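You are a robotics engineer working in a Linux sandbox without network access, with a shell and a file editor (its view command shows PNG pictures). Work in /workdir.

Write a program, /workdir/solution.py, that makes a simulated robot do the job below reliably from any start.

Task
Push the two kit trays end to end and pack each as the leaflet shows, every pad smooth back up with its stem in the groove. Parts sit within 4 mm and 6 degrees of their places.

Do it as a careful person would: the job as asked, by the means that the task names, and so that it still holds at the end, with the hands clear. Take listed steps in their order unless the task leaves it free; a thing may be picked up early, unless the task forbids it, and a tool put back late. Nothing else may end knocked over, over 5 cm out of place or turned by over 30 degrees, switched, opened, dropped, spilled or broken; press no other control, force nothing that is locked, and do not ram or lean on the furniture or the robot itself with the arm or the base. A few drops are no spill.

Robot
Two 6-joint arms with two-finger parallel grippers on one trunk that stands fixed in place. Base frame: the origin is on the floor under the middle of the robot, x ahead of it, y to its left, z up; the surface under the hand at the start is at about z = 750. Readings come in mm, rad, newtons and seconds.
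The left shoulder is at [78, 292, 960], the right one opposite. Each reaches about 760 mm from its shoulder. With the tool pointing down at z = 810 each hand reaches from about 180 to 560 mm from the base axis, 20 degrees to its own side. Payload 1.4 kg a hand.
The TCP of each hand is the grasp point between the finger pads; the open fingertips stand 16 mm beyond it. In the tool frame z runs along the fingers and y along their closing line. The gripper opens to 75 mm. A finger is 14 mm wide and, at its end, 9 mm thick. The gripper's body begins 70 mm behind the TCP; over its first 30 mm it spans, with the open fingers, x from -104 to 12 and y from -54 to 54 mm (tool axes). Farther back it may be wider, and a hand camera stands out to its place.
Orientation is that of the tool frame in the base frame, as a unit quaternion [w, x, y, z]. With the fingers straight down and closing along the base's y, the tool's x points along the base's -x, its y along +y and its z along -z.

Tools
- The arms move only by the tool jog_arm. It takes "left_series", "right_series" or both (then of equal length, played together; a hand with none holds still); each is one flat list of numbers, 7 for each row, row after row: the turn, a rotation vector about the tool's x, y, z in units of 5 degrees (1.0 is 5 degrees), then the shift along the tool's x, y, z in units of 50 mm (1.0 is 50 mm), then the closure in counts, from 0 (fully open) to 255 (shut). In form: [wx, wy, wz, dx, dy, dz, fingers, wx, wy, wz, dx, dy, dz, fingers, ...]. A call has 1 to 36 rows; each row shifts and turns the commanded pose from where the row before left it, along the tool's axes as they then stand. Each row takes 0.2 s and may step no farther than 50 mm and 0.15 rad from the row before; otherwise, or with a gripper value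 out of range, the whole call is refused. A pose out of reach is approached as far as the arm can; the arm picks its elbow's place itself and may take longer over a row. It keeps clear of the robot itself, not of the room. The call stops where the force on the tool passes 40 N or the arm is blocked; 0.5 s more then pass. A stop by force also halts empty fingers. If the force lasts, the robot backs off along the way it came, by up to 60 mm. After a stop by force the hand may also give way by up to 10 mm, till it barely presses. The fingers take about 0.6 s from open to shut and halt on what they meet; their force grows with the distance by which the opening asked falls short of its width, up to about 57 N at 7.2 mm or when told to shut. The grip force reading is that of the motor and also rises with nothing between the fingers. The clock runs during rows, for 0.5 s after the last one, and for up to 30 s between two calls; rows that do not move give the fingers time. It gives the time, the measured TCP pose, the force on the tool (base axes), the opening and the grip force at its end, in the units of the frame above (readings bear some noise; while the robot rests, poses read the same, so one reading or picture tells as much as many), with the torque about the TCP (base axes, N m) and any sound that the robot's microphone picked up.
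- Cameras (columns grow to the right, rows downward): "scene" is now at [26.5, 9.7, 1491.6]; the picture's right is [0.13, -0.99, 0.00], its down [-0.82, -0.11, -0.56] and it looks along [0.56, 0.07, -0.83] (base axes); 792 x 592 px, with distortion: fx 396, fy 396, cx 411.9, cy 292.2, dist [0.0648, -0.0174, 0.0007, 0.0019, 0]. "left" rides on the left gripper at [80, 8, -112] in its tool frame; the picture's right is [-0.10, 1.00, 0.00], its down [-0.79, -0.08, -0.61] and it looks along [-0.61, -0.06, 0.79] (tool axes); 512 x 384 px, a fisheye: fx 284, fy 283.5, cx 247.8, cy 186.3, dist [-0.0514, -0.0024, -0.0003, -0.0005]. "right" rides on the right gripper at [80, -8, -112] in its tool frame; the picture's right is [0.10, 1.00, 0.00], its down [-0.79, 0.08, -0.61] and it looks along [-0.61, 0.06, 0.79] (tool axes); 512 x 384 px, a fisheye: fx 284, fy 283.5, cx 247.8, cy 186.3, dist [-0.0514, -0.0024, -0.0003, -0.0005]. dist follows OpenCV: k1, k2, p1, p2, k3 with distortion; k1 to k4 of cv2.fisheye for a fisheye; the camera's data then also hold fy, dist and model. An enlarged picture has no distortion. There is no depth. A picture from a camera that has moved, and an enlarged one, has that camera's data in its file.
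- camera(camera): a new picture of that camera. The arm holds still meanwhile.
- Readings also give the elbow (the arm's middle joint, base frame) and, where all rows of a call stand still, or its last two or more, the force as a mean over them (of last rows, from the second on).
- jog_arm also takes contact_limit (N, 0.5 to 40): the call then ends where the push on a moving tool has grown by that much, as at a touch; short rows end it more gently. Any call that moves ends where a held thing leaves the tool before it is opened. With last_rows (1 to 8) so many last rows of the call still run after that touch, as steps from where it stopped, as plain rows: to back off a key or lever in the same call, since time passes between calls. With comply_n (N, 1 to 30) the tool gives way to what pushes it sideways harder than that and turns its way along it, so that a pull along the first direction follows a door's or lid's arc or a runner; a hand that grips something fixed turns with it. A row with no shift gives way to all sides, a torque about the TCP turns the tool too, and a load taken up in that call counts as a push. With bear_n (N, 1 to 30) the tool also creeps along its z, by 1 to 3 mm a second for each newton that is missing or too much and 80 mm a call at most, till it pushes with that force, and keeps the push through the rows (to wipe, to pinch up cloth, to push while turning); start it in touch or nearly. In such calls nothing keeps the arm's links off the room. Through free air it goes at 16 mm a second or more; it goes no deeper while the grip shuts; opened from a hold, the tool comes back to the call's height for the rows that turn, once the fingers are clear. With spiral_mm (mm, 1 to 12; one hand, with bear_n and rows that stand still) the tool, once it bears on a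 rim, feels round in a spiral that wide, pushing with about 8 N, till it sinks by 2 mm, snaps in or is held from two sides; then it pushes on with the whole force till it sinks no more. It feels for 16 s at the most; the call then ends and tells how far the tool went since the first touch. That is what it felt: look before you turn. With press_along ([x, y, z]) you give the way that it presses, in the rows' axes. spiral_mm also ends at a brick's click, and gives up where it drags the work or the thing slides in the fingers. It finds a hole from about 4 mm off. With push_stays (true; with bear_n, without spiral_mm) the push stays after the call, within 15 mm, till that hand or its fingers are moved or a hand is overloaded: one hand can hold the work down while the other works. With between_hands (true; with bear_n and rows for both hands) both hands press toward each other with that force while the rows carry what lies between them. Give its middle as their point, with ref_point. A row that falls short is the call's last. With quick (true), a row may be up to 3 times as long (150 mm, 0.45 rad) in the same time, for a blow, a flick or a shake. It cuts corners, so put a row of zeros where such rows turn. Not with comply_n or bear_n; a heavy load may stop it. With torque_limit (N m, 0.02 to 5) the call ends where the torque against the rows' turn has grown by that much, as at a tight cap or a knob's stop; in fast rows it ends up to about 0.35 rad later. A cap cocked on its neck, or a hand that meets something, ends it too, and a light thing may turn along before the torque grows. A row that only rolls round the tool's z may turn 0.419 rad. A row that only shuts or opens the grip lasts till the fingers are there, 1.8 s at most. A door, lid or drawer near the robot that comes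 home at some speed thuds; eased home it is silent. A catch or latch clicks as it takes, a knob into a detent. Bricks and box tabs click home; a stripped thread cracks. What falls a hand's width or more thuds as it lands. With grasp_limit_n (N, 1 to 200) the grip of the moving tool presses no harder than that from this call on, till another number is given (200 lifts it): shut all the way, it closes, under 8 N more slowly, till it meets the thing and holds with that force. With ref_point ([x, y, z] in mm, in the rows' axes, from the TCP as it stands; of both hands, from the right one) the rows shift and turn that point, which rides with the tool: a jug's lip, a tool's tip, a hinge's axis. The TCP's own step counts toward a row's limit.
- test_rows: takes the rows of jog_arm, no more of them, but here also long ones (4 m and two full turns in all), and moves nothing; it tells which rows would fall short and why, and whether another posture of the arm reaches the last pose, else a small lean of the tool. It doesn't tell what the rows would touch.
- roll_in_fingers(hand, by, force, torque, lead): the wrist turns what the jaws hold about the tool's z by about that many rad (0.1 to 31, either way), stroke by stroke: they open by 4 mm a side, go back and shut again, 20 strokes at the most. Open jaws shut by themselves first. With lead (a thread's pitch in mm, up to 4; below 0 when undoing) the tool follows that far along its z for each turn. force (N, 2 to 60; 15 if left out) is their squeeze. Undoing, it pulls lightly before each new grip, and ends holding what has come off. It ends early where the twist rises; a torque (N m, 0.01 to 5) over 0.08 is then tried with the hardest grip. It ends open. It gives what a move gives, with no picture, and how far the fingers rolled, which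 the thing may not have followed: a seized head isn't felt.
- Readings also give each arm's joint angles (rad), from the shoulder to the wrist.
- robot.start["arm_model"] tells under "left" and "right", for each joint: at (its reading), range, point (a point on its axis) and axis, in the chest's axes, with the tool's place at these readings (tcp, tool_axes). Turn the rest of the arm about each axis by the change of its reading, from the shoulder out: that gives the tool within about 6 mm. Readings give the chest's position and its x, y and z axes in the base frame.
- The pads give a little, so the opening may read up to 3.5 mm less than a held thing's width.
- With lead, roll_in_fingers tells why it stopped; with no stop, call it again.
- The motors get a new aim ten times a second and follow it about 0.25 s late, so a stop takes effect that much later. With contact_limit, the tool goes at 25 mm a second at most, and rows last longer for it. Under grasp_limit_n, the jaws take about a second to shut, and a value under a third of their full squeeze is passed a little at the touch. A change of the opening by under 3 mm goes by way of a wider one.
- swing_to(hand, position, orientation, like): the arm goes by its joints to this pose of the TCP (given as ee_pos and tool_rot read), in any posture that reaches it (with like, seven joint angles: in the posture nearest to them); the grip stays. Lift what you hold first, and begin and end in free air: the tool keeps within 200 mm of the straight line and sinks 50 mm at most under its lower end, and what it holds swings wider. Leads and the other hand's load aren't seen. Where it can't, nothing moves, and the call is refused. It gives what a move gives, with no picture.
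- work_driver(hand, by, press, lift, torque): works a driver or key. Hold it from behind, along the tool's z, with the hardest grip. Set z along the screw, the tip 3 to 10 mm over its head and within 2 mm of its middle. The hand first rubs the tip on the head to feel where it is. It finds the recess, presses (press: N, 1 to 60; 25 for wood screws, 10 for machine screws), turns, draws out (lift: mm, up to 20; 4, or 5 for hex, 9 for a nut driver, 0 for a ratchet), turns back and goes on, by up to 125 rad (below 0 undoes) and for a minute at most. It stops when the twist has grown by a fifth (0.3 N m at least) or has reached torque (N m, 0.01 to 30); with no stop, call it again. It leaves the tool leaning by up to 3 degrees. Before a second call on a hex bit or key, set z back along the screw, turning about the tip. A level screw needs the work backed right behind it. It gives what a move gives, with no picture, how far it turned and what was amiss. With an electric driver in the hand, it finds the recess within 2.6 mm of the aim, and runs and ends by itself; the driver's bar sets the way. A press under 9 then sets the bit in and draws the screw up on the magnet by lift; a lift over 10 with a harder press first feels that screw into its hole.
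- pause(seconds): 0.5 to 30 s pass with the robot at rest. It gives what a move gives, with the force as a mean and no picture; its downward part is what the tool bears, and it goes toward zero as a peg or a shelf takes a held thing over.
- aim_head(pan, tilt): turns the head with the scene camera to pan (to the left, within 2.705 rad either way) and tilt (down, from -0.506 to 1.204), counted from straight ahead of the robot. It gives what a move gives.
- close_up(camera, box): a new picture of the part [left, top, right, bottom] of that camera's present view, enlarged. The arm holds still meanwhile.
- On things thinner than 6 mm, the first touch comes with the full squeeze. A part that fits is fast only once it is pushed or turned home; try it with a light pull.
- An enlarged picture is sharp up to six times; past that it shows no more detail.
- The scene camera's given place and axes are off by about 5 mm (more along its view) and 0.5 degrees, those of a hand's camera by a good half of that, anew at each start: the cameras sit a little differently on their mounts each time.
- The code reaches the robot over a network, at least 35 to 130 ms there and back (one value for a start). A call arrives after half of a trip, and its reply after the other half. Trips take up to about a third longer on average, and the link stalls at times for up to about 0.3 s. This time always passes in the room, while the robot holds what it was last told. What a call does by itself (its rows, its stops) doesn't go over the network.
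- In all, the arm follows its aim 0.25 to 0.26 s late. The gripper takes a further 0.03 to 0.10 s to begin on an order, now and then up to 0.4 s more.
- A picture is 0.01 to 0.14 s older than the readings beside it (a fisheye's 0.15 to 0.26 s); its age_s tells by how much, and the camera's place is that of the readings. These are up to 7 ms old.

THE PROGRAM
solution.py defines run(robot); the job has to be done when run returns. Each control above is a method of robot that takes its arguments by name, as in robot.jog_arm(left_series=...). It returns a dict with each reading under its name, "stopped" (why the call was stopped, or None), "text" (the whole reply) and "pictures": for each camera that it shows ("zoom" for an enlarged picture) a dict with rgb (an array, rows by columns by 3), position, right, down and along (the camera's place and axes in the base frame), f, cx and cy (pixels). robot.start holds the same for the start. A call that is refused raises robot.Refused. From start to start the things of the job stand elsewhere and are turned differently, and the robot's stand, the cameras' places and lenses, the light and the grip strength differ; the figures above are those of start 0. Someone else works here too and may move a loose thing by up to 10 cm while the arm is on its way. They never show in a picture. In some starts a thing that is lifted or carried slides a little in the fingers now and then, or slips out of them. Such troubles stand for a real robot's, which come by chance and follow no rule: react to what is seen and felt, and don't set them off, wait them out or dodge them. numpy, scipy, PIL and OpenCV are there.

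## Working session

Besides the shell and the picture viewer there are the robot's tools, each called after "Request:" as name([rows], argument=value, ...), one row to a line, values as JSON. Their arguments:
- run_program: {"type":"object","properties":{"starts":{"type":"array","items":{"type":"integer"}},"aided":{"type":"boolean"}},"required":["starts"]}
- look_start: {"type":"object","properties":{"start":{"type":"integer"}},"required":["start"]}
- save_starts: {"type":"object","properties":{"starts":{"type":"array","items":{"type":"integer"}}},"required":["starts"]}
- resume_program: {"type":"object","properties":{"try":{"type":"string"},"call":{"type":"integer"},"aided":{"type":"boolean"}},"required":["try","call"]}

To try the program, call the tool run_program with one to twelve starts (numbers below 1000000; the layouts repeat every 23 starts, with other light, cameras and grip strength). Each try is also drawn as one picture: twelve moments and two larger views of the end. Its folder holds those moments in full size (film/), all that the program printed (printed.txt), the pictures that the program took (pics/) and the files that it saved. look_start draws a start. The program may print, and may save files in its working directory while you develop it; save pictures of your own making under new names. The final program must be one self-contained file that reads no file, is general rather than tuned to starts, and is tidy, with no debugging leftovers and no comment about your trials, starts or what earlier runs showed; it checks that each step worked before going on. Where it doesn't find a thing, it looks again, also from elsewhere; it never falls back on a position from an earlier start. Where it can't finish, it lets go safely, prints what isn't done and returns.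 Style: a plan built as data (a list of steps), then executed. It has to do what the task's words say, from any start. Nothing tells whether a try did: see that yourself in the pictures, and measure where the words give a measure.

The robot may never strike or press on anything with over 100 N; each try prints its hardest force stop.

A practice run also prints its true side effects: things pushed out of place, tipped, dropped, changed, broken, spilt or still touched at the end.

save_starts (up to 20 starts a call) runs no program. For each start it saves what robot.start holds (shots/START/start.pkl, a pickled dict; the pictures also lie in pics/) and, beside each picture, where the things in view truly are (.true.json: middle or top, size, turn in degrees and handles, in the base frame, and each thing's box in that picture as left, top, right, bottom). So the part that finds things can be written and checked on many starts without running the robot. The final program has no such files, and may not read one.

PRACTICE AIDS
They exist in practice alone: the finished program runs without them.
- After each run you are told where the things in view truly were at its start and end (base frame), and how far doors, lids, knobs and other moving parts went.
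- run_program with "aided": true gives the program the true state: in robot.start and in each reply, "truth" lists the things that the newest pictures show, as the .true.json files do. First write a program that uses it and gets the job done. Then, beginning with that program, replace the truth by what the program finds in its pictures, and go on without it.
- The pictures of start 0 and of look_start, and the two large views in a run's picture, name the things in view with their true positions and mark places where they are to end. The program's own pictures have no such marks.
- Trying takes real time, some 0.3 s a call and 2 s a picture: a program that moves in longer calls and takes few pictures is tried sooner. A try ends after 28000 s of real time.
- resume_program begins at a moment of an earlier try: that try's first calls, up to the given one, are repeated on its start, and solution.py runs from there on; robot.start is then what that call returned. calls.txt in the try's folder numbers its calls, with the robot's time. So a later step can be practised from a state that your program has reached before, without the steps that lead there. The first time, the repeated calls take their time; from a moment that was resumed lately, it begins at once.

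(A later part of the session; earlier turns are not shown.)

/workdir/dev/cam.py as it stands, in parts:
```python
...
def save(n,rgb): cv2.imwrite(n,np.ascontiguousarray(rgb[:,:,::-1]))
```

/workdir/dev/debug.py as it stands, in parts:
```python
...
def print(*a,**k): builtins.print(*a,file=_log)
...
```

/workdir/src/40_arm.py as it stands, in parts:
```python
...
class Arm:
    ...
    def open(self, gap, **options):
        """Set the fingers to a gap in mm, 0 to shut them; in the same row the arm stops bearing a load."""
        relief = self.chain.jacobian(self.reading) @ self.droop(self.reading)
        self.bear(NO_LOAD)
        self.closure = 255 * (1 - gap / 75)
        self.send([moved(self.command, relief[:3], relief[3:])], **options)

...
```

```bash
cd /workdir; ls runs | sed 's/_start.*//' | sort -u | tail -22 | tr '\n' ' '; echo; grep -l -i "slipped\|left the\|leaves the" runs/0[4-6]*/log.txt 2>/dev/null | while read f; do echo "== $f"; grep -n -i "slipped\|STOPPED.*\(left\|leav\|slip\|lost\|held\)" $f | head -3 | cut -c1-160; done; cat dev/sum.py | cut -c1-200 | head -40
```

```text
044 045 046 047 048 049 050 051 052 053 054 055 056 057 058 059 060 061 062 063 064 065 
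== runs/045_start1/log.txt
26:  STOPPED stopped in row 1 (right hand): the held thing left the tool; the commanded pose is now the measured one
27:  REPLY 128 stopped in row 1 (right hand) the held thing left the tool; the commanded pose is now the measured one
28:TROUBLE the right arm was stopped (stopped in row 1 (right hand): the held thing left the tool; the commanded pose is now the measured one)
== runs/048_start11/log.txt
146:  STOPPED stopped in row 13 (right hand): the held thing left the tool; the commanded pose is now the measured one
147:  REPLY 141 stopped in row 13 (right hand) the held thing left the tool; the commanded pose is now the measured one
148:pack a post into the right tray: the right arm was stopped (stopped in row 13 (right hand): the held thing left the tool; the commanded pose is now the meas
== runs/048_start22/log.txt
575:  STOPPED stopped in row 14 (right hand): the held thing left the tool; the commanded pose is now the measured one
578:  REPLY 595 stopped in row 14 (right hand) the held thing left the tool; the commanded pose is now the measured one
579:pack a cable into the right tray: the right arm was stopped (stopped in row 14 (right hand): the held thing left the tool; the commanded pose is now the mea
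== runs/059_start10/log.txt
437:  STOPPED stopped in row 2 (right hand): the held thing left the tool; the commanded pose is now the measured one
438:  REPLY 427 stopped in row 2 (right hand) the held thing left the tool; the commanded pose is now the measured one
439:straighten the right pouch: the right arm was stopped (stopped in row 2 (right hand): the held thing left the tool; the commanded pose is now the measured o
== runs/059_start18/log.txt
133:  STOPPED stopped in row 2 (left hand): the held thing left the tool; the commanded pose is now the measured one
134:  REPLY 139 stopped in row 2 (left hand) the held thing left the tool; the commanded pose is now the measured one
135:pack a post into the left tray: the left arm was stopped (stopped in row 2 (left hand): the held thing left the tool; the commanded pose is now the measured
== runs/059_start3/log.txt
547:  STOPPED stopped in row 4 (right hand): the held thing left the tool; the commanded pose is now the measured one
548:  REPLY 522 stopped in row 4 (right hand) the held thing left the tool; the commanded pose is now the measured one
549:pack a cable into the left tray: the right arm was stopped (stopped in row 4 (right hand): the held thing left the tool; the commanded pose is now the measu
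== runs/059_start6/log.txt
634:  STOPPED stopped in row 2 (right hand): the held thing left the tool; the commanded pose is now the measured one
635:  REPLY 686 stopped in row 2 (right hand) the held thing left the tool; the commanded pose is now the measured one
636:straighten the right pouch: the right arm was stopped (stopped in row 2 (right hand): the held thing left the tool; the commanded pose is now the measured o
== runs/063_start11/log.txt
523:  STOPPED stopped in row 4 (right hand): the held thing left the tool; the commanded pose is now the measured one
524:  REPLY 500 stopped in row 4 (right hand) the held thing left the tool; the commanded pose is now the measured one
525:pack a cable into the right tray: the right arm was stopped (stopped in row 4 (right hand): the held thing left the tool; the commanded pose is now the meas
== runs/063_start19/log.txt
554:  STOPPED stopped in row 4 (left hand): the held thing left the tool; the commanded pose is now the measured one
555:  REPLY 608 stopped in row 4 (left hand) the held thing left the tool; the commanded pose is now the measured one
556:pack a cable into the left tray: the left arm was stopped (stopped in row 4 (left hand): the held thing left the tool; the commanded pose is now the measure
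== runs/063_start21/log.txt
638:  STOPPED stopped in row 6 (right hand): the held thing left the tool; the commanded pose is now the measured one
639:  REPLY 652 stopped in row 6 (right hand) the held thing left the tool; the commanded pose is now the measured one
640:pouch 1: the right arm was stopped (stopped in row 6 (right hand): the held thing left the tool; the commanded pose is now the measured one)
== runs/063_start22/log.txt
236:  STOPPED stopped in row 10 (left hand): the held thing left the tool; the commanded pose is now the measured one
237:  REPLY 218 stopped in row 10 (left hand) the held thing left the tool; the commanded pose is now the measured one
238:pack a link into the left tray: the left arm was stopped (stopped in row 10 (left hand): the held thing left the tool; the commanded pose is now the measure
import sys,glob,re,numpy as np,collections,math
G={'post':(-2,2.3,55),'link':(44.7,-40.5,82),'pad':(3.7,-27.8,99),'pouch':(-27.3,-76.7,84.5),'cable':(16,88,77)}
def fmt(k,l):
    c=np.subtract([float(x) for x in re.search(r'\[([^\]]*)\]',l).group(1).split()],G[k]); y=(float(re.search(r'yaw (\S+)',l).group(1))+45)%90-45
    z=[float(x) for x in re.search(r'z \[([^\]]*)\]',l).group(1).split()]; e=z[1]-z[0]
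    bad=np.linalg.norm(c)>3.5 or abs(y)>5 or {'post':e>99,'link':e>22,'pad':e>14,'pouch':not 39<e<49,'cable':not 27<e<39}[k]
    return (k[:3]+' %.0f,%.0f,%.0f y%.0f e%.0f'%(*c,y,e)).replace('-0,','0,').replace('-0 ','0 '),bad
full=len(sys.argv)>2
for f in sorted(glob.glob(f'/workdir/runs/{sys.argv[1]}*/log.txt'),key=lambda f:int(re.findall(r'start(\d+)',f)[0])):
    L=open(f).read().splitlines(); out=[]; n=0
    for l in L:
        w=l.split()
        if len(w)>2 and w[0]=='TRUE':
            k=next(k for k in G if k in w[1:3]); s,b=fmt(k,l); n+=1
            if b or full: out.append(s)
    calls=[(int(l.split()[1]),int(l.split(' call ')[1].split()[0])) for l in L if re.match(r'== \d',l)]
    long=[f'{a[0]}:{b[1]-a[1]}' for a,b in zip(calls,calls[1:]) if b[1]-a[1]>85]
    T=collections.Counter(); st=0
    for l in L:
        if re.match(r'== \d',l): st=l.split()[1]
        m=re.match(r'(?:pack|str|check|push the|turn|find)[^:]*: (.*)',l)
        if m: T[f'{st} '+re.sub(r'the (left|right) (arm|hand) ','',m.group(1))[:48]]+=1
    print(re.findall(r'start(\d+)',f)[0],f'n{n}','|'.join(out),'long',*long); 
    if T: print('    ','; '.join(k+(f' x{v}' if v>1 else '') for k,v in T.items()))
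```

```bash
cd /workdir; for r in 048_start11:146 048_start22:575 059_start18:133 059_start3:547 063_start11:523 063_start19:554 063_start22:236; do n=${r#*:}; d=${r%:*}; echo "== $d"; sed -n "$((n-4)),$((n+14))p" runs/$d/log.txt | grep -v "REPLY\|v[0-9]* [slr] \(tray\|post\|pad\|pouch\)\|^pack" | cut -c1-190 | head -9; done; ls runs | grep -c "^0\(48\|59\|63\)"
```

```text
== 048_start11
  settle r x1 [0.0, -0.7, 0.3, 0.0, -0.1, 0.3]
  settle r x1 [-0.7, 0.5, 0.4, -0.0, -0.0, 0.1]
  open 0: gap 24.5 force 50.0 hand moved [-0.1, -0.2, -0.7, -0.2, 0.0, -0.2]
  lifted gap 24.5 F [ 0.   0.1 -5.1] lead [ -4.9 -19.5  -4.7  11.1  -7.    3.2] bias [-1.7 -5.8  3.6  0.9 -0.9 -2.2] band [ 3.6 12.2  8.7  8.6  5.6  5.5]
  STOPPED stopped in row 13 (right hand): the held thing left the tool; the commanded pose is now the measured one
  open 6: gap 5.9 force 0.1 hand moved [2.4, 0.8, 0.4, 0.0, -0.1, -0.1]
  MOVED call 144 kit tray [ 376. -165.  801.] -> [ 352. -168.  801.] yaw -88.0 tilt 0 z [750.0, 853.0]
  MOVED call 144 kit post [ 568. -246.  804.] -> [ 467. -185.  800.] yaw -177.0 tilt 92 z [738.0, 863.0]
  v64 admit tray 2 True [362.3, -165.9, 749.6, -0.1, 0.0, 1.9]
== 048_start22
  v214 s cable 2: None 0.00 L0 d=[0.0, 0.0, 0.0, 0.0, 0.0, 0.0]
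    belief cable true [ 11.   76.7 132. ] belief err [-4.6  0.5  2.2] yaw 0.0 tilt 11 z [114. 149.]
  STOPPED stopped in row 14 (right hand): the held thing left the tool; the commanded pose is now the measured one
  SOUND heard: thud
  open 6: gap 6.0 force 0.0 hand moved [0.9, 2.5, -0.0, 0.2, -0.0, 0.4]
  MOVED call 598 kit cable bundle [441. -50. 882.] -> [ 187. -224.    8.] yaw -152.0 tilt 0 z [0.0, 17.0]
VISION missed 1 cable head
VISION missed 1 cable hand
VISION missed 1 cable hand
== 059_start18
  settle l x2 [0.5, 1.2, -1.5, 0.2, -0.0, 0.1]
  settle l x1 [0.4, -0.4, 1.0, -0.1, -0.1, 0.1]
  open 0: gap 24.3 force 50.1 hand moved [-0.1, -0.2, -0.3, -0.1, 0.0, -0.0]
  lifted gap 0.0 F [ 0.  -0.6 -2.1] lead [-2.3 -0.8 20.2 19.  -1.7 -2.7] bias [ 0.3  9.6 13.8  9.   2.3 -0.6] band [ 3.9 12.   9.3  7.9  6.8  6.2]
  STOPPED stopped in row 2 (left hand): the held thing left the tool; the commanded pose is now the measured one
  MOVED call 141 kit post [618. 199. 804.] -> [618. 206. 804.] yaw 0.0 tilt 90 z [755.0, 853.0]
  v69 admit post 1 True [605.9, 206.9, 799.7, 0.2, 0.9, 0.4]
  v71 s link 1: True 0.99 L272 d=[0.0, 0.0, -0.0, 0.1, 0.0, 0.1]
  v71 s link 2: True 0.99 L274 d=[0.1, -0.0, -0.0, 0.1, -0.1, 0.0]
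== 059_start3
  v179 r cable 2: True 0.66 L302 d=[0.4, -1.3, 0.6, 0.4, 0.1, 0.0]
  settle r x1 [-0.6, -0.4, 0.2, -0.4, 0.1, 0.3]
  settle r x1 [0.8, -0.1, 1.1, -0.1, 0.1, 0.0]
  open 0: gap 15.3 force 23.4 hand moved [4.3, -0.4, 3.5, 0.2, -0.8, 0.2]
  STOPPED stopped in row 4 (right hand): the held thing left the tool; the commanded pose is now the measured one
  v181 s cable 1: True 0.77 L288 d=[-0.0, -0.1, 0.0, 0.0, 0.1, 0.1]
  v183 admit cable 2 True [531.7, -432.0, 756.0, 0.2, -0.5, -89.5]
 pick cable 2 right room 17 at [531.7, -432.0, 756.0, 0.2, -0.5, -89.5] grip [-4.9, 0.5, 20.9, 0.0, -30.0, 0.0]
  v184 r cable 2: True 0.67 L306 d=[0.2, -1.0, 0.3, -0.3, 0.1, 0.2]
== 063_start11
  v159 r cable 2: True 0.76 L306 d=[0.5, -0.6, 0.3, 0.1, 0.1, 0.0]
  settle r x1 [-1.2, 0.6, -0.4, -0.1, 0.3, -0.1]
  settle r x1 [-0.6, -0.5, 0.2, 0.0, 0.2, 0.1]
  open 0: gap 17.6 force 23.5 hand moved [0.5, -0.1, -1.5, -0.2, -0.2, -0.1]
  STOPPED stopped in row 4 (right hand): the held thing left the tool; the commanded pose is now the measured one
  MOVED call 502 kit cable bundle [ 480. -523.  764.] -> [ 476. -534.  764.] yaw -100.0 tilt 0 z [756.0, 773.0]
  v162 admit cable 2 True [477.4, -538.4, 756.0, 0.6, -0.4, -100.9]
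 pick cable 2 right room 57 at [477.4, -538.4, 756.0, 0.6, -0.4, -100.9] grip [-1.9, 0.5, 20.9, 0.0, -20.0, 0.0]
  v163 r cable 2: True 0.81 L308 d=[-0.1, -1.1, 0.1, -0.6, 0.0, 0.2]
== 063_start19
  v177 l cable 1: True 0.47/0.68 L150 d=[0.2, 1.8, 1.2, -0.2, 0.1, 0.2]
  settle l x1 [0.6, -0.3, 0.4, -0.0, -0.3, -0.1]
  settle l x3 [0.1, 1.2, -0.7, 0.2, 0.3, 0.1]
  open 0: gap 15.9 force 20.5 hand moved [0.7, -0.4, 4.8, -0.5, -0.4, -0.0]
  STOPPED stopped in row 4 (left hand): the held thing left the tool; the commanded pose is now the measured one
  v179 s cable 2: True 0.31/0.74 L282 d=[0.1, -1.0, 0.0, 0.2, 0.1, -0.1]
VISION missed 1 cable head
VISION missed 1 cable hand
VISION missed 1 cable hand
== 063_start22
  settle l x2 [0.4, -0.9, -1.1, -0.3, 0.0, -0.0]
  settle l x3 [-0.2, 0.1, 2.5, 0.1, -0.0, 0.1]
  open 0: gap 17.7 force 35.4 hand moved [0.1, -0.3, 0.2, -0.1, 0.1, 0.2]
  lifted gap 17.7 F [-3.4  4.4 -1.7] lead [ 2.4  9.5 -6.2  5.1  3.2  1. ] bias [ 0.8 -3.4  1.8 -1.4 -0.5 -0.7] band [ 3.6 12.1  5.   4.5  8.1  6.1]
  STOPPED stopped in row 10 (left hand): the held thing left the tool; the commanded pose is now the measured one
  MOVED call 221 kit link arm [ 378. -147.  861.] -> [453.   4. 861.] yaw -91.0 tilt 0 z [852.0, 869.0]
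  v92 s link 2: True 0.99 L270 d=[-0.0, -0.0, 0.0, -0.0, 0.0, -0.0]
VISION missed 1 link head
VISION missed 1 link hand
28
```

```bash
cd /workdir; cat dev/rel.py | cut -c1-220; python dev/rel.py 063 pad | cut -c1-200
```

```text
import sys,glob,re,numpy as np
kind=sys.argv[2]; G={'post':(-2,2.3,55),'link':(44.7,-40.5,82),'pad':(3.7,-27.8,99),'pouch':(-27.3,-76.7,84.5),'cable':(16,88,77)}[kind]
V=lambda s:np.array([float(x) for x in s.replace(',',' ').split()])
f3=lambda v:','.join('%.0f'%x for x in v).replace('-0','0'); f1=lambda v:','.join('%.1f'%x for x in v)
for f in sorted(glob.glob(f'/workdir/runs/{sys.argv[1]}*/log.txt'),key=lambda f:int(re.findall(r'start(\d+)',f)[0])):
    cur=None; arm='?'
    for l in open(f):
        B=[V(x) for x in re.findall(r'\[([^\]]*)\]',l)] if '[' in l and re.match(r'\s+(release|before|after|open|packed|PACKED)',l) else None
        if re.match(r'== \d',l): st=l.split()[1]
        if l.startswith(' pick '): arm=l.split()[3][0]
        if 'release at' in l: rel=B[0]
        if f'before {kind}' in l and np.linalg.norm((B[0]-G)[:2])<15: cur=f"{re.findall(r'start(\d+)',f)[0]:>2} #{st}{arm} true {f3(B[0]-G)} e{np.ptp(B[2]):.0f} y{(float(re.search(r'yaw (\S+)',l).group(1))+45)%90-45:.0f}
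        elif cur and f'after {kind}' in l: cur+=f" > {f3(B[0]-G)} e{np.ptp(B[2]):.0f}"
        elif cur and l.startswith('  open'): cur+=f" hand {f3(B[0][:3])}"
        elif cur and 'PACKED' in l: off=B[0]
        elif cur and f'packed {kind}' in l: print(cur+f" > {f3(B[0]-G)} e{np.ptp(B[2]):.0f} y{(float(re.search(r'yaw (\S+)',l).group(1))+45)%90-45:.0f} seen {f3(off)}"); cur=None
 1 #7l true 2,2,5 e13 y0 err -0.9,-1.7,-0.0 rot -0.1,2.4,0.1 > 2,2,4 e15 hand 0,0,-2 > 2,2,4 e15 y-1 seen 0,2,1,0,0,-1
 1 #8l true 2,0,4 e11 y0 err -1.4,-0.1,-0.4 rot -0.0,2.4,-0.2 > 2,0,0 e8 hand 0,-1,1 > 2,0,0 e8 y0 seen 1,0,0,0,0,0
 2 #7l true 1,0,4 e14 y0 err 1.1,-0.6,-1.0 rot -0.2,2.6,-0.0 > 1,0,0 e8 hand 0,-1,0 > 1,0,0 e8 y0 seen 1,-1,0,0,0,0
 2 #8l true 3,1,3 e11 y0 err -0.7,-0.6,0.4 rot 0.0,2.5,0.2 > 2,1,0 e8 hand 0,1,0 > 2,1,0 e8 y0 seen -1,1,0,0,0,0
 7 #7l true 2,0,5 e12 y0 err 0.1,-0.6,-0.4 rot -0.1,2.4,-0.1 > 1,0,0 e8 hand 0,-1,0 > 1,0,0 e8 y0 seen 1,0,1,0,0,-1
 7 #8l true 2,0,6 e11 y0 err 0.6,-0.5,-0.4 rot -0.4,2.2,-0.1 > 2,-1,0 e8 hand 0,0,0 > 2,-1,0 e8 y0 seen 1,-1,0,0,0,0
 9 #7l true 1,0,4 e12 y0 err 0.1,-0.1,-0.5 rot -0.2,2.5,-0.1 > 1,0,0 e8 hand 0,0,0 > 1,0,0 e8 y0 seen 0,0,0,0,0,0
 9 #8l true 2,1,4 e12 y0 err -0.9,-1.9,-0.4 rot -0.2,2.6,0.0 > 2,1,0 e8 hand 0,0,0 > 2,1,0 e8 y0 seen 1,0,0,0,0,0
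11 #7l true 1,3,5 e13 y1 err 1.1,-2.7,-2.2 rot -0.1,2.3,0.1 > 1,3,4 e15 hand -2,1,0 > 1,3,4 e15 y0 seen -1,1,0,0,0,1
11 #8l true 2,1,6 e15 y0 err 0.3,-1.9,-2.7 rot -0.4,2.7,0.1 > 2,1,0 e8 hand -1,0,1 > 2,1,0 e8 y0 seen -1,0,0,0,0,0
12 #7l true 2,1,4 e13 y0 err -0.8,-1.1,-0.5 rot 0.1,2.4,-0.1 > 1,1,0 e8 hand 0,0,0 > 1,1,0 e8 y0 seen 2,0,0,0,0,0
12 #8l true 2,-1,4 e14 y1 err -0.4,0.1,-0.2 rot -0.1,2.7,0.2 > 2,-1,0 e8 hand 1,-1,0 > 2,-1,0 e8 y1 seen 2,-1,0,0,0,0
13 #7l true 2,1,3 e12 y0 err -0.8,-1.4,-0.2 rot -0.2,2.1,-0.1 > 1,1,0 e8 hand 0,0,0 > 1,1,0 e8 y0 seen 2,1,0,0,0,1
13 #8l true 2,-2,8 e13 y-1 err -0.1,0.2,-1.5 rot -0.5,2.0,-0.1 > 2,-2,4 e15 hand 0,1,-2 > 2,-1,4 e15 y-1 seen 0,0,0,0,0,0
16 #7l true 2,1,4 e13 y0 err 0.2,-1.2,-1.0 rot 0.0,2.7,-0.0 > 2,1,0 e8 hand -1,1,-1 > 2,1,0 e8 y0 seen 1,0,0,0,0,0
16 #8l true 2,-1,3 e14 y0 err -0.6,0.7,-0.6 rot 0.1,2.9,-0.0 > 2,-1,0 e8 hand 0,0,0 > 2,-1,0 e8 y0 seen 1,-1,0,0,0,0
19 #7l true 3,1,4 e14 y0 err -2.0,-0.7,-1.2 rot -0.1,2.7,-0.1 > 2,1,1 e8 hand 1,0,0 > 2,1,1 e8 y0 seen 1,0,0,0,0,0
19 #8l true 1,0,3 e14 y-1 err 1.2,0.3,-0.5 rot -0.1,2.4,0.1 > 1,0,0 e8 hand 1,0,2 > 1,0,0 e8 y-1 seen 0,0,0,0,0,0
20 #7l true 0,1,4 e15 y0 err 1.7,-0.5,-0.8 rot -0.0,2.4,0.1 > 0,1,0 e8 hand 0,0,0 > 0,1,0 e8 y0 seen 0,0,0,0,0,0
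20 #8l true 1,-1,6 e10 y0 err 0.5,0.6,-2.5 rot -0.0,2.6,-0.0 > 1,-1,0 e8 hand 0,0,1 > 1,-1,0 e8 y0 seen 0,0,0,0,0,0
21 #7l true 2,1,4 e13 y0 err -1.5,-0.6,-0.7 rot -0.4,2.5,0.2 > 1,0,0 e8 hand 1,1,0 > 1,0,0 e8 y0 seen 1,0,0,0,0,0
21 #8l true 2,2,3 e13 y0 err -1.4,-1.6,-0.8 rot 0.2,2.9,-0.1 > 1,2,0 e8 hand -1,0,0 > 1,2,0 e8 y0 seen 1,1,0,0,0,1
```

```bash
cd /workdir; python dev/rel.py 063 link | cut -c1-200; python dev/rel.py 063 cable | cut -c1-200; python - <<'E'
from PIL import Image
ims=[Image.open(f'/workdir/runs/063_start{n}/end_{s}.jpg') for n,s in ((1,'L'),(11,'L'))]
W=sum(i.width for i in ims); o=Image.new('RGB',(W,ims[0].height)); x=0
for i in ims: o.paste(i,(x,0)); x+=i.width
o.save('/workdir/v/a.png'); print(o.size)
E
```

```text
 1 #5r true 3,2,12 e18 y0 err -0.9,-1.5,-0.7 rot 0.3,-0.2,-0.3 > 0,2,0 e16 hand 0,4,0 > 0,2,0 e16 y0 seen 2,0,2,-1,0,0
 1 #6r true 1,2,13 e17 y-1 err -0.6,-1.9,0.9 rot 0.4,-0.2,-0.5 > 1,2,0 e17 hand 1,0,0 > 1,2,0 e17 y0 seen 1,3,2,1,2,0
 2 #5r true 0,-1,14 e18 y-1 err 0.4,2.0,-1.0 rot 0.2,-0.2,0.0 > 0,-1,0 e16 hand 0,1,0 > 0,-1,0 e16 y-1 seen 1,-1,1,0,-1,0
 2 #6r true 1,-1,9 e35 y0 err 0.7,1.9,-0.1 rot 0.3,-0.0,-0.1 > 2,-2,-1 e17 hand -3,-1,0 > 2,-2,0 e16 y0 seen 1,-2,0,0,0,0
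 7 #5r true 1,1,14 e16 y0 err -0.6,-0.2,-0.2 rot 0.1,-0.2,-0.2 > 0,0,0 e17 hand 3,2,0 > 0,0,0 e16 y0 seen 1,0,2,-1,-1,0
 7 #6r true -1,-2,12 e26 y-1 err 0.8,1.1,0.2 rot -3.2,0.2,-0.2 > 1,-2,-1 e16 hand -1,2,0 > 1,-2,0 e16 y0 seen 2,-1,2,1,1,0
 9 #5r true -1,0,13 e17 y0 err 0.2,-0.6,0.1 rot -1.3,0.5,-0.5 > -1,0,0 e17 hand -1,2,0 > -1,0,0 e17 y0 seen -1,0,0,0,-1,0
 9 #6r true -1,0,12 e18 y0 err 1.0,0.0,0.2 rot 0.3,0.1,-0.1 > 0,0,0 e17 hand 1,2,0 > 0,0,0 e16 y0 seen 0,1,0,0,0,0
11 #5r true 1,4,13 e46 y-1 err -0.4,-4.9,-0.6 rot 0.6,-0.5,-0.1 > 0,3,6 e31 hand -2,0,-3 > 0,3,0 e16 y0 seen 0,2,0,0,0,0
11 #6r true -1,-1,9 e37 y0 err -0.2,0.1,-0.1 rot -0.5,-0.5,0.1 > 0,-3,-1 e16 hand 3,1,0 > -1,-2,0 e16 y0 seen -1,-2,0,0,0,0
12 #5r true -1,2,13 e18 y0 err 1.3,-2.2,-1.3 rot 0.3,-0.3,-0.0 > -1,2,0 e16 hand 1,1,0 > -1,2,0 e16 y0 seen 0,2,1,0,-1,0
12 #6r true -1,0,12 e18 y0 err -0.0,0.1,0.2 rot 0.5,-0.2,0.1 > 1,0,-1 e17 hand 2,0,0 > 1,0,0 e16 y0 seen 1,1,1,0,1,0
13 #5l true 0,1,14 e19 y0 err 0.7,-0.2,-0.4 rot -1.0,-0.0,-0.5 > 1,1,-1 e17 hand 1,-1,0 > 1,1,0 e16 y1 seen 2,1,1,0,-1,1
13 #6r true 2,3,12 e18 y0 err -0.6,-1.7,0.7 rot 0.7,-0.5,-0.0 > 0,2,0 e17 hand 4,1,0 > 0,2,0 e17 y0 seen 2,4,3,0,-2,1
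16 #5r true -1,3,13 e18 y0 err 0.3,-1.2,0.3 rot 0.2,0.3,-0.1 > 0,3,-1 e17 hand 1,0,-6 > 0,3,0 e16 y0 seen 0,2,1,0,1,0
16 #6r true 0,2,12 e18 y0 err -0.5,-0.1,-0.3 rot 0.5,-0.4,-0.1 > 0,2,0 e17 hand 1,0,-2 > 0,2,0 e16 y0 seen -1,2,0,-1,0,0
19 #5l true 0,2,13 e18 y0 err -0.2,-0.9,0.1 rot -0.1,-0.0,0.0 > -1,2,-1 e17 hand 0,0,-1 > -1,2,0 e17 y0 seen 0,1,1,0,0,0
19 #6r true 2,3,10 e42 y-1 err -0.9,-1.2,3.6 rot -0.6,0.4,-0.2 > 0,3,-1 e16 hand 2,-2,-1 > 0,3,0 e16 y-1 seen 2,4,3,-1,-1,0
20 #5r true 0,-1,11 e17 y0 err -0.2,0.9,0.1 rot 0.5,-0.1,0.1 > 0,-1,-1 e17 hand 1,1,-1 > 0,-1,0 e16 y0 seen 0,-1,0,0,0,0
20 #6r true -1,0,12 e18 y0 err 1.2,1.0,0.4 rot 0.6,-0.3,-0.1 > -1,0,0 e17 hand -2,-1,0 > -1,0,0 e17 y0 seen -1,1,0,0,0,0
21 #5r true -1,3,11 e18 y-1 err -0.1,-2.2,-2.2 rot 0.3,0.1,0.2 > -1,3,0 e16 hand 0,0,0 > -1,3,0 e16 y0 seen 0,2,0,0,-1,0
21 #6r true 1,3,13 e18 y0 err -0.6,-2.9,0.4 rot 0.1,-0.0,-0.5 > 0,3,0 e16 hand -1,0,0 > 0,3,0 e16 y-1 seen 1,3,2,-1,-1,0
22 #6r true -2,2,12 e18 y0 err 2.8,-0.4,-0.1 rot 0.3,-1.3,0.0 > -2,2,0 e16 hand -3,-1,0 > -2,2,0 e16 y-1 seen -1,2,0,0,0,0
 1 #13l true -1,3,28 e28 y1 err -2.0,-1.3,0.9 rot -0.3,1.6,0.3 > 1,2,0 e32 hand 0,0,0 > 1,2,0 e32 y0 seen 3,1,3,0,0,0
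 1 #14r true -1,2,27 e33 y0 err 0.6,-0.2,3.7 rot 0.3,-0.3,0.1 > 1,2,0 e33 hand -1,1,0 > 1,2,0 e33 y0 seen 3,1,0,-1,0,0
 2 #13l true -2,3,28 e33 y0 err -0.2,-1.4,2.7 rot -0.1,-0.1,-0.1 > 1,0,0 e33 hand 0,0,0 > 1,0,0 e33 y0 seen 2,0,1,0,0,1
 2 #14r true -1,2,27 e34 y0 err 0.3,-0.6,2.5 rot -0.0,-0.2,-0.0 > 2,-2,0 e34 hand 1,1,0 > 2,-2,0 e34 y4 seen 2,-5,2,0,1,4
 7 #13l true -1,2,28 e30 y0 err -0.6,-0.9,2.8 rot 0.3,1.8,-0.0 > 0,-3,0 e34 hand 1,2,1 > 0,-3,0 e34 y4 seen 3,-4,-1,-1,0,4
 7 #14r true 0,2,26 e32 y0 err -1.0,-1.1,3.6 rot 0.3,-1.6,-0.2 > 2,0,0 e33 hand 0,1,0 > 2,0,0 e33 y1 seen 4,-1,0,0,0,2
 9 #13l true 6,-1,25 e33 y1 err -4.2,1.3,6.4 rot -0.8,-1.3,0.5 > 1,0,0 e34 hand 0,0,1 > 1,0,0 e34 y3 seen -2,2,7,0,1,3
 9 #14r true 0,2,29 e33 y-1 err -0.9,-0.2,1.9 rot -0.1,-0.3,0.1 > 2,2,0 e33 hand 0,1,0 > 2,2,0 e34 y0 seen 3,1,0,-1,0,0
11 #13l true -2,1,31 e28 y0 err 0.9,-0.5,1.3 rot -0.3,1.3,0.0 > 0,0,0 e34 hand 1,-1,0 > 0,0,0 e33 y2 seen 4,-1,2,0,1,2
11 #14r true -2,1,29 e34 y0 err 0.5,-0.6,1.9 rot -0.2,-0.2,-0.3 > 0,0,1 e34 hand 0,0,-2 > 0,0,1 e34 y0 seen 3,0,0,-1,0,0
12 #13l true -1,0,32 e30 y-1 err -1.2,0.4,0.2 rot 0.2,0.6,-0.0 > 1,0,0 e33 hand 0,1,-2 > 1,0,0 e33 y1 seen 4,0,0,0,0,2
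12 #14r true -2,1,30 e33 y0 err 0.1,-0.6,1.9 rot -0.1,0.1,-0.5 > 0,0,0 e33 hand 0,0,0 > 0,0,0 e33 y1 seen 3,0,0,0,0,1
13 #13l true 2,4,33 e17 y0 err -1.3,-1.4,1.4 rot 0.0,-2.0,-0.1 > -1,-5,5 e45 hand 0,-2,-1 > -1,-5,5 e45 y7 seen 0,0,0,0,0,0
13 #14r true -2,1,29 e31 y-1 err -0.3,-0.3,0.6 rot -0.1,0.3,-0.3 > 0,-1,1 e34 hand 0,-1,0 > 0,-1,1 e34 y1 seen 3,-1,2,0,1,2
16 #13l true 1,2,27 e30 y0 err -1.5,-0.5,1.7 rot -0.0,-0.2,0.1 > 1,1,0 e33 hand 0,1,-1 > 1,1,0 e33 y1 seen 3,0,1,0,0,1
16 #14r true -1,2,29 e33 y0 err 0.3,-0.0,2.0 rot -0.1,-0.1,-0.1 > 1,1,0 e33 hand 0,0,-2 > 1,1,0 e33 y0 seen 3,1,0,-1,0,1
19 #14r true 2,1,29 e34 y-1 err -2.4,-0.0,3.0 rot 0.1,-0.2,0.1 > 0,-2,0 e34 hand 0,-1,0 > 0,-2,1 e35 y6 seen 3,-3,0,-1,0,6
20 #13l true 0,3,28 e32 y0 err -1.2,-1.1,3.3 rot 0.1,-0.3,-0.0 > -1,0,1 e35 hand 0,2,0 > -1,0,1 e34 y2 seen 2,-1,1,0,0,2
20 #14r true -2,3,30 e32 y1 err 1.0,-1.1,1.5 rot -0.1,-0.3,-0.0 > 0,1,0 e34 hand 0,0,-2 > 0,1,0 e33 y0 seen 3,0,0,-1,0,0
21 #13l true 1,2,31 e29 y0 err -0.9,-0.2,0.1 rot 0.2,-0.2,-0.1 > 0,2,0 e34 hand 0,0,-2 > 1,2,0 e33 y-1 seen 4,2,1,0,0,0
21 #14r true -1,2,28 e33 y0 err -0.5,-0.2,2.8 rot 0.2,-0.1,-0.2 > -1,2,0 e33 hand 0,0,0 > -1,2,0 e33 y0 seen 3,2,0,0,0,-1
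(1584, 588)
```

View /workdir/v/a.png

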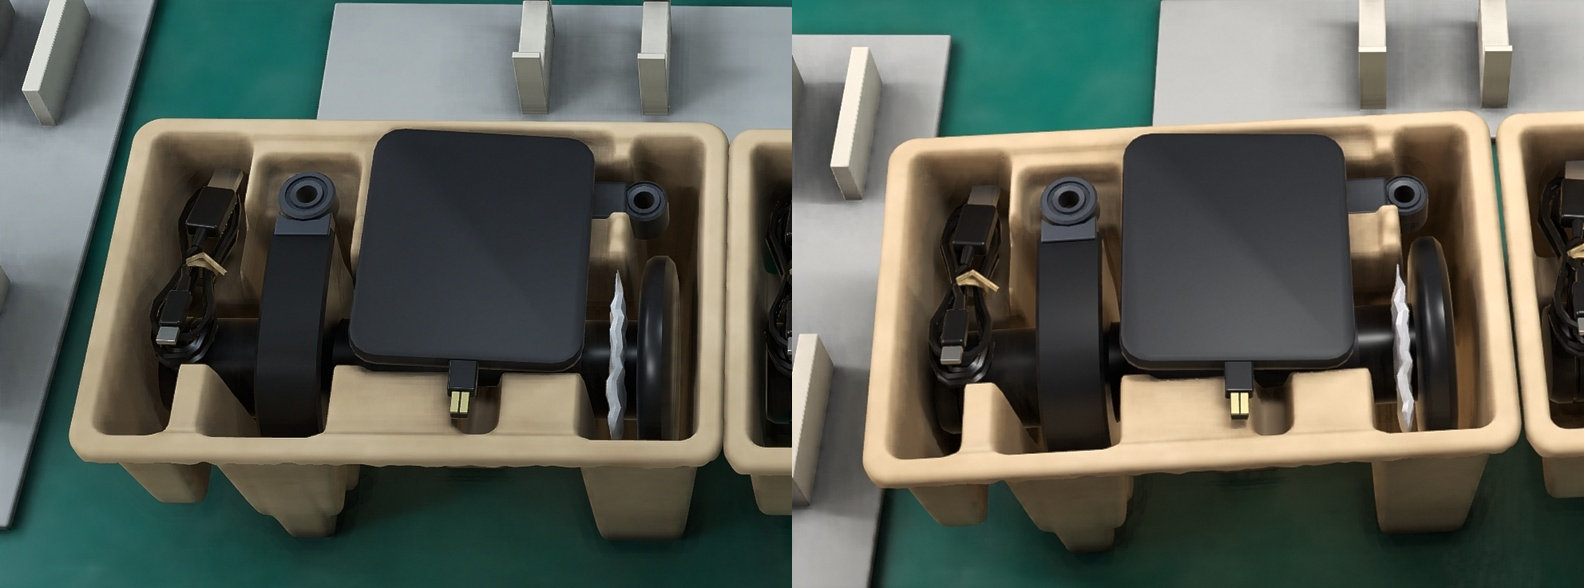

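```bash
cd /workdir; python dev/rel.py 063 post | cut -c1-200; python dev/rel.py 063 pouch | cut -c1-200 | head -30; cat dev/x_pouch3.py | cut -c1-200
```

```text
 1 #3l true -2,0,4 e96 y12 err -2.1,0.3,-0.9 rot 0.1,0.0,-0.5 > -2,0,0 e95 hand 0,-1,0 > -2,0,0 e95 y0 seen -3,0,0,0,-1,0
 1 #4r true 1,2,1 e96 y3 err 2.0,-0.8,-1.1 rot -0.0,-0.1,-0.0 > 1,2,0 e95 hand -2,-1,-1 > 1,1,0 e95 y0 seen 0,0,0,0,0,0
 2 #3l true -3,1,5 e96 y-6 err -0.4,-0.4,-1.7 rot -0.1,1.9,-0.2 > -3,1,0 e95 hand 1,-1,0 > -3,1,0 e95 y-1 seen -3,0,0,0,-1,0
 2 #4r true 0,1,1 e96 y9 err -0.0,-0.0,-0.5 rot 0.2,-0.4,0.2 > 0,1,0 e95 hand -1,2,0 > 0,1,0 e95 y0 seen 2,1,-1,-1,-1,-2
 7 #3l true -1,0,5 e96 y6 err -0.1,0.7,-1.0 rot 0.0,0.5,-0.2 > -3,0,1 e97 hand 0,-1,0 > -3,0,1 e97 y1 seen -3,0,0,0,-6,0
 7 #4r true 0,1,3 e95 y5 err 0.4,-0.8,-0.3 rot 0.1,0.2,0.0 > 1,1,0 e95 hand -1,1,-1 > 0,0,0 e95 y1 seen 0,0,0,0,-2,0
 9 #3l true 1,-1,4 e94 y-10 err 0.6,0.4,-1.0 rot 0.0,-0.6,0.1 > 2,-1,0 e95 hand 1,0,1 > 2,-1,0 e95 y0 seen 1,-1,0,0,0,0
 9 #4r true 1,2,2 e95 y7 err -1.0,-1.0,0.1 rot 0.0,-0.3,0.0 > 2,2,0 e95 hand 0,-1,-1 > 0,-1,0 e95 y1 seen -2,-2,0,0,-1,1
11 #3l true 0,0,5 e97 y0 err -1.9,0.2,-2.0 rot -0.0,3.1,-0.0 > -2,0,1 e104 hand 2,-1,1 > -2,0,1 e104 y0 seen -2,0,1,0,-1,-1
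11 #4r true 2,1,3 e93 y-11 err -1.9,-1.5,-0.7 rot 0.0,-1.0,-0.3 > 2,1,0 e95 hand -1,1,-2 > 2,1,0 e95 y-1 seen 2,1,0,0,0,-2
12 #3l true -2,0,7 e96 y5 err -0.8,0.4,-1.2 rot 0.2,-0.1,-0.3 > -2,0,0 e95 hand -1,0,-1 > -2,0,0 e95 y-1 seen -2,0,0,0,-1,0
12 #4r true 1,1,2 e95 y12 err -0.8,-0.5,-0.8 rot 0.0,-0.1,-0.1 > 1,1,0 e95 hand -1,0,-2 > 0,0,0 e95 y1 seen -1,-1,0,0,-1,1
13 #3l true -1,0,5 e97 y20 err -2.1,0.2,-1.6 rot -0.1,2.0,-0.5 > -1,0,0 e95 hand 0,0,-2 > -1,0,0 e95 y-1 seen -3,0,0,0,0,0
13 #4r true 2,1,2 e95 y9 err 0.7,-0.8,-1.1 rot -0.3,0.1,0.1 > 2,1,0 e95 hand 0,1,0 > 2,1,0 e95 y0 seen 1,0,0,0,0,0
16 #3l true -1,-1,2 e95 y-2 err -1.1,2.2,-0.5 rot 1.3,0.8,0.7 > -1,0,0 e95 hand 1,0,0 > -1,0,0 e95 y0 seen -2,1,0,0,0,1
16 #4r true 1,2,2 e96 y6 err 3.2,-1.9,-1.0 rot -0.2,0.5,-0.2 > 2,0,0 e95 hand -1,0,-2 > 1,0,0 e95 y1 seen 0,-1,0,0,0,0
19 #3l true 1,-1,2 e97 y15 err 5.0,2.4,-1.7 rot 1.3,1.9,-0.1 > 2,0,0 e94 hand 1,-2,1 > 2,0,0 e94 y0 seen 0,2,0,1,-3,0
19 #4r true 3,1,5 e97 y9 err -4.1,-0.2,-2.2 rot -0.2,-0.7,-0.1 > 2,1,-1 e95 hand 1,1,-4 > 2,1,0 e95 y-1 seen 2,1,0,0,0,0
20 #3l true 2,-2,4 e97 y0 err 2.3,1.9,-0.5 rot -0.1,0.5,-0.2 > 3,-2,0 e95 hand 1,0,1 > 3,-2,0 e95 y0 seen -1,-1,0,0,1,0
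20 #4r true 1,2,3 e93 y15 err 2.0,-1.2,-0.9 rot -0.1,-0.4,0.0 > 1,2,0 e95 hand 0,0,-1 > 1,2,0 e95 y0 seen 0,1,0,0,0,0
21 #3l true 0,-1,7 e95 y8 err 1.4,0.8,-1.5 rot -0.0,-0.4,-0.0 > -1,0,0 e95 hand -1,-2,0 > -1,0,0 e95 y0 seen -3,1,1,1,0,0
21 #4r true 0,1,4 e95 y-4 err 3.2,-0.6,-2.0 rot -0.2,-0.1,-0.2 > 1,2,0 e95 hand -1,0,-2 > 0,-1,0 e95 y1 seen -1,-2,0,0,-1,1
22 #3l true 0,-2,3 e94 y8 err -0.8,2.0,-1.2 rot 0.2,1.1,-0.0 > 0,-1,0 e95 hand 0,0,-1 > 0,-1,0 e95 y-1 seen 0,-1,0,0,0,0
22 #4r true 0,2,1 e94 y3 err 3.3,-1.6,-1.8 rot 0.2,-0.2,-0.2 > 0,2,0 e95 hand 0,0,-1 > -1,1,0 e95 y0 seen -1,0,0,0,0,0
 1 #9r true 1,0,4 e43 y0 err -3.6,1.0,1.7 rot 0.0,2.8,0.1 > 1,0,2 e48 hand 0,0,-1 > 1,0,2 e48 y1 seen 0,0,0,0,0,0
 1 #10r true 1,-1,6 e42 y0 err -4.9,-0.3,1.4 rot -0.0,2.8,0.1 > 1,-2,0 e50 hand 0,-1,0 > 1,-2,0 e52 y-3 seen 0,0,0,0,0,0
 2 #9r true 1,0,2 e43 y0 err -2.3,1.2,3.8 rot 0.2,2.8,-0.0 > 1,0,2 e48 hand 0,0,-1 > 1,0,2 e48 y0 seen 0,0,0,0,0,0
 2 #10r true 0,-1,4 e40 y0 err -1.4,1.3,1.3 rot -0.0,2.8,-0.1 > 1,-2,2 e42 hand 0,1,0 > 1,-2,2 e42 y0 seen 0,0,0,0,0,0
 7 #9r true 0,0,4 e43 y0 err -1.5,0.6,1.3 rot -0.0,2.8,0.1 > 0,0,2 e44 hand 0,0,0 > 0,0,2 e44 y0 seen 0,0,0,0,0,0
 7 #10r true 1,-1,4 e43 y0 err -1.6,1.2,0.9 rot 0.0,2.7,-0.2 > 1,-1,2 e44 hand -1,0,0 > 1,-1,2 e44 y0 seen 0,0,0,0,0,0
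 9 #9r true 1,0,6 e42 y0 err -4.9,-0.3,0.5 rot -0.0,3.0,0.3 > 1,-2,0 e55 hand -1,0,0 > 1,-2,0 e55 y-4 seen 0,0,0,0,0,0
 9 #10r true 0,0,4 e42 y0 err -1.4,0.2,1.3 rot 0.1,2.6,-0.1 > 1,-2,0 e59 hand -1,-1,0 > 1,-2,0 e59 y-5 seen 0,0,0,0,0,0
11 #9r true 3,2,4 e50 y0 err -3.6,-1.1,3.2 rot 0.2,2.4,-0.0 > 2,2,0 e53 hand 0,0,0 > 2,2,0 e53 y0 seen 0,0,0,0,0,0
11 #10r true 0,-1,8 e41 y0 err -1.4,1.0,-2.7 rot 0.0,2.5,0.1 > 1,-2,0 e45 hand -1,0,-1 > 1,-2,0 e45 y-1 seen 0,0,0,0,0,0
12 #9r true 0,1,6 e41 y0 err -2.1,-0.1,0.3 rot -0.0,3.0,0.0 > 0,1,2 e46 hand 0,0,0 > 0,1,2 e46 y0 seen 0,0,0,0,0,0
12 #10r true 1,-1,6 e41 y1 err -2.2,1.1,0.2 rot 0.1,2.5,0.2 > 2,0,0 e53 hand 0,0,0 > 2,0,0 e53 y0 seen 0,0,0,0,0,0
13 #9r true 0,2,8 e43 y0 err -3.5,1.1,-2.5 rot 0.2,2.6,-0.1 > 0,2,2 e44 hand 0,0,0 > 0,2,2 e44 y0 seen 0,0,0,0,0,0
13 #10r true 1,1,6 e44 y0 err -2.9,-0.7,-0.4 rot 0.2,2.7,-0.1 > 2,1,0 e48 hand -1,-1,-3 > 2,1,0 e48 y0 seen 0,0,0,0,0,0
16 #9r true 1,1,6 e41 y0 err -3.3,-0.2,0.3 rot 0.2,2.9,-0.1 > 1,1,2 e45 hand 0,-1,0 > 1,1,2 e45 y0 seen 0,0,0,0,0,0
16 #10r true 0,-2,4 e42 y1 err -2.4,2.1,2.5 rot -0.2,3.0,0.2 > 1,-2,0 e53 hand 0,0,0 > 1,-2,0 e53 y0 seen 0,0,0,0,0,0
19 #9r true 3,-1,4 e42 y0 err -5.9,0.1,0.4 rot -0.1,2.9,0.1 > 2,-4,0 e51 hand 0,-1,0 > 2,-4,0 e51 y-2 seen 0,0,0,0,0,0
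19 #10r true 0,0,6 e42 y0 err -0.7,0.1,-0.1 rot -0.1,2.7,0.2 > 1,0,0 e49 hand 0,0,0 > 1,0,0 e49 y0 seen 0,0,0,0,0,0
20 #9r true 0,1,6 e43 y-1 err -1.8,-0.2,1.1 rot 0.2,2.7,-0.0 > 0,1,0 e46 hand 0,-1,0 > 0,1,0 e46 y-1 seen 0,0,0,0,0,0
20 #10r true -3,-2,8 e31 y-1 err 1.9,1.8,-4.0 rot 0.1,2.7,-0.0 > 0,-2,0 e50 hand -2,0,0 > 0,-2,0 e50 y0 seen 0,0,0,0,0,0
21 #9r true 1,-1,4 e42 y0 err -3.7,0.8,2.0 rot 0.2,3.3,-0.0 > 1,-1,2 e46 hand 0,1,1 > 1,-1,2 e46 y0 seen 0,0,0,0,0,0
21 #10r true -1,0,6 e43 y0 err 0.1,0.2,-0.5 rot 0.0,2.4,0.1 > 2,-1,0 e52 hand 0,-1,0 > 2,-1,0 e52 y-1 seen 0,0,0,0,0,0
def _P(): 
    s=_ptrue(_B[0],_T[0]).split(); return s[1]+s[2] if len(s)>2 else '?'
_T=[None]
def _reset(bench, arm, part, tray, now, pitch, v):
    def over(x, z, turn):
        frame = pose(carry(pouch_seat(pitch), CORNER) + (x, 0, z)) @ about("y", -turn) @ pose(-CORNER)
        return bench.place(tray) @ frame @ inverse(bench.place(part)) @ arm.hand
    for depth in (v.get('d',3), 4.5):
        arm.settle(raised(bench.place(part) @ pinch(now, depth), 9))
        arm.work_to(bench.place(part) @ pinch(now, depth), 0.7)
        arm.open(0, grasp_limit_n=40)
        if 3 < arm.gap < 9: break
        arm.open(16)
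    else:
        arm.move(raised(arm.hand, 22), pace=10); return ['miss']
    out=[]
    bench.world.put(part, bench.place(part), sigmas(0.5, 0.5), arm)
    try:
        arm.move(moved(arm.hand, (1, 0, 3)), over(2, 3 + (now - pitch) / 5, (now + pitch) / 2), pace=4)
        arm.work_to(over(1, 2, pitch), 0.8)
        v['f'](arm,over,pitch)
        if v.get('g'): arm.open(0,grasp_limit_n=v['g'])
    except Trouble as trouble: out.append(str(trouble)[:20])
    out.append(_P()); d=difference(arm.hand,over(0,0,pitch)); out.append('h%.1f,%.1f tip%.1f'%(d[0],d[2],carry(inverse(bench.place(tray))@arm.hand,(0,0,16))[2]))
    bench.world.put(part, bench.place(tray) @ pouch_seat(pitch), sigmas(2, 4)); h=arm.hand
    arm.closure=255*(1-(arm.gap + v.get('o',4.5))/75); ax=bench.place(tray)[:3,:3]@np.array([v.get('x',0),0,v.get('z',0)])
    if v.get('pre'):
        c=arm.closure; arm.closure=255; 
        rows=[]; 
        for cmd,cl in ((moved(arm.command,ax/2),255),(moved(arm.command,ax),c),(moved(arm.command,ax),c)):
            step,arm.command=to_six(inverse(arm.command)@cmd),cmd; rows+=[*step[3:]/(5*DEG),*step[:3]/50,cl]
        arm.closure=c; arm.read(arm.robot.jog_arm(**{arm.side+'_series':[float(x) for x in rows]}))
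    else: arm.send([moved(arm.command,ax)])
    d=difference(arm.hand,h); out.append('o%.1f,%.1f,%.1f '%tuple(d[:3])+_P())
    arm.move(arm.within_reach(raised(arm.hand, 22)), pace=10); out.append(_P())
    return out
def _f0(arm,over,p): arm.work_to(over(-1.5, 1.5, p), 2); arm.press(over(-1.5, -1, p + 3))
def _f1(arm,over,p): arm.move(over(-4,1.5,p),pace=3,free=False); arm.move(over(-5,-1.5,p),pace=3,free=False)
def _f2(arm,over,p): arm.move(over(-4,2,p),pace=3,free=False); arm.move(over(-7,-3,p+2),pace=3,free=False)
def _f4(arm,over,p): arm.move(over(-3,1,p),pace=3,free=False); arm.move(over(-3,0,p),pace=3,free=False)
def _f3(arm,over,p): arm.press(over(-4,1.5,p)); arm.press(over(-4,-1,p))
def _run2(robot):
    r=_rb[0]=_Robot(robot); b=_B[0]=_load('/workdir/runs/'+RESUME)
    def post(): return ['%.0f,%.0f e%.0f'%(*carry(inverse(_tframe(k)),t['centre'])[:2],t['foot_top_z'][1]-t['foot_top_z'][0]) for t in r.truth for k in r.truth if k['name']=='kit tray' and t['name']==
    for index,trials in TRIALS:
        arm,tray=b.use(b.arms[index]),b.trays[index]; part=b.content(tray,'pouch'); _T[0]=tray
        try:
            p=gauge_pouch(b,arm,part,tray); say('start %.0f'%p,_P(),*post())
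            for name,aim,v in trials:
                o=_reset(b,arm,part,tray,p,aim,dict(v,f=_G['_f%d'%name])); p=gauge_pouch(b,arm,part,tray)
                say(name,aim,*v.values(),'|',*o,'g%.0f'%p,*post())
        except Trouble as e: say(e)
    b.use(None)
```

```bash
cd /workdir; for n in 1 2 7 11 12 21; do awk '/^== 3 /,/^== 5 /' runs/063_start$n/log.txt | grep "pick \|press\|release at" | sed -E 's/ at \[[^]]*\] grip/ grip/; s/ room [0-9-]*//' | cut -c1-110 | tr '\n' ';' | sed 's/; pick/\n pick/g; s/  */ /g; s/, /,/g'; echo; done
```

```text
 pick post 1 left grip [-3.8,44.9,38.9,0.0,-38.0,0.0]; press l x1 [-0.6,0.8,-0.4,-0.0,0.4,0.1] F [ 0.8 -0.2 -1.1]; release at [-3.2,0.3,3.6,0.1,0.0,-0.5] F [ 0.8 -0.2 -1.1]
 pick post 2 right grip [-3.8,44.9,38.9,0.0,-38.0,0.0]; press r x1 [-0.1,0.5,0.2,0.1,-0.1,0.1] F [-1.1 0.5 -0.9]; release at [3.7,1.2,0.2,-0.0,-0.1,-0.0] F [-1.1 0.5 -0.9];
 pick post 1 left grip [-3.8,44.9,38.9,0.0,-38.0,0.0]; press l x1 [-0.6,0.3,-0.3,-0.0,-0.1,-0.1] F [ 0.8 -0.4 -1.1]; release at [-2.5,0.8,4.1,-0.1,1.9,-0.2] F [ 0.8 -0.4 -1.1]
 pick post 2 right grip [-3.8,44.9,38.9,0.0,-38.0,0.0]; press r x1 [0.0,0.5,0.3,0.1,-0.0,0.1] F [ 1. 2. -1.7]; release at [0.8,1.0,0.9,0.2,-0.4,0.2] F [ 1. 2. -1.7];
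 pick post 1 left grip [-1.4,44.9,39.4,0.0,-30.0,0.0]; press l x1 [0.3,0.8,0.4,0.2,-0.1,0.3] F [-0.7 0.2 -1.2]; release at [-0.3,0.6,4.5,0.0,0.5,-0.2] F [-0.7 0.2 -1.2]
 pick post 2 right grip [-1.4,44.9,39.4,0.0,-30.0,0.0]; press r x1 [-0.6,0.3,1.6,0.1,0.0,-0.0] F [-0.9 0. 0. ]; release at [1.2,0.1,3.1,0.1,0.2,0.0] F [-0.9 0. 0. ];
 pick post 1 left grip [-3.8,44.9,38.9,0.0,-38.0,0.0]; press l x1 [-0.6,0.3,0.0,0.0,0.1,0.2] F [-0.9 -0.9 -1.5]; release at [-1.1,0.2,3.9,-0.0,3.1,-0.0] F [-0.9 -0.9 -1.5]
 pick post 2 right grip [-3.8,44.9,38.9,0.0,-38.0,0.0]; press r x1 [0.1,-0.5,0.3,0.0,-0.2,-0.1] F [-0.5 -0.1 -0.7]; release at [0.9,-0.5,2.6,0.0,-1.0,-0.3] F [-0.5 -0.1 -0.7];
 pick post 2 left grip [-1.4,44.9,39.4,0.0,-30.0,0.0]; press l x1 [-0.0,-0.1,1.2,0.2,0.2,-0.1] F [-0.4 1.2 -0.6]; release at [-1.8,0.4,6.3,0.2,-0.1,-0.3] F [-0.4 1.2 -0.6]
 pick post 1 right grip [-1.4,44.9,39.4,0.0,-30.0,0.0]; press r x1 [0.7,-0.5,-0.5,0.0,0.1,-0.2] F [ 0.1 0.9 -1.9]; release at [1.0,0.5,1.6,0.0,-0.1,-0.1] F [ 0.1 0.9 -1.9];
 pick post 1 left grip [-3.8,44.9,38.9,0.0,-38.0,0.0]; press l x1 [0.6,0.1,1.8,-0.1,-0.3,0.0] F [-0.4 -0.6 -0.9]; release at [2.4,-0.1,5.8,-0.0,-0.4,-0.0] F [-0.4 -0.6 -0.9]
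 pick post 2 right grip [-3.8,44.9,38.9,0.0,-38.0,0.0]; press r x2 [0.2,0.5,1.9,0.2,-0.4,-0.2] F [-2.2 -2.2 -1.5]; release at [4.1,0.5,2.2,-0.2,-0.1,-0.2] F [-2.2 -2.2 -1.5];
```

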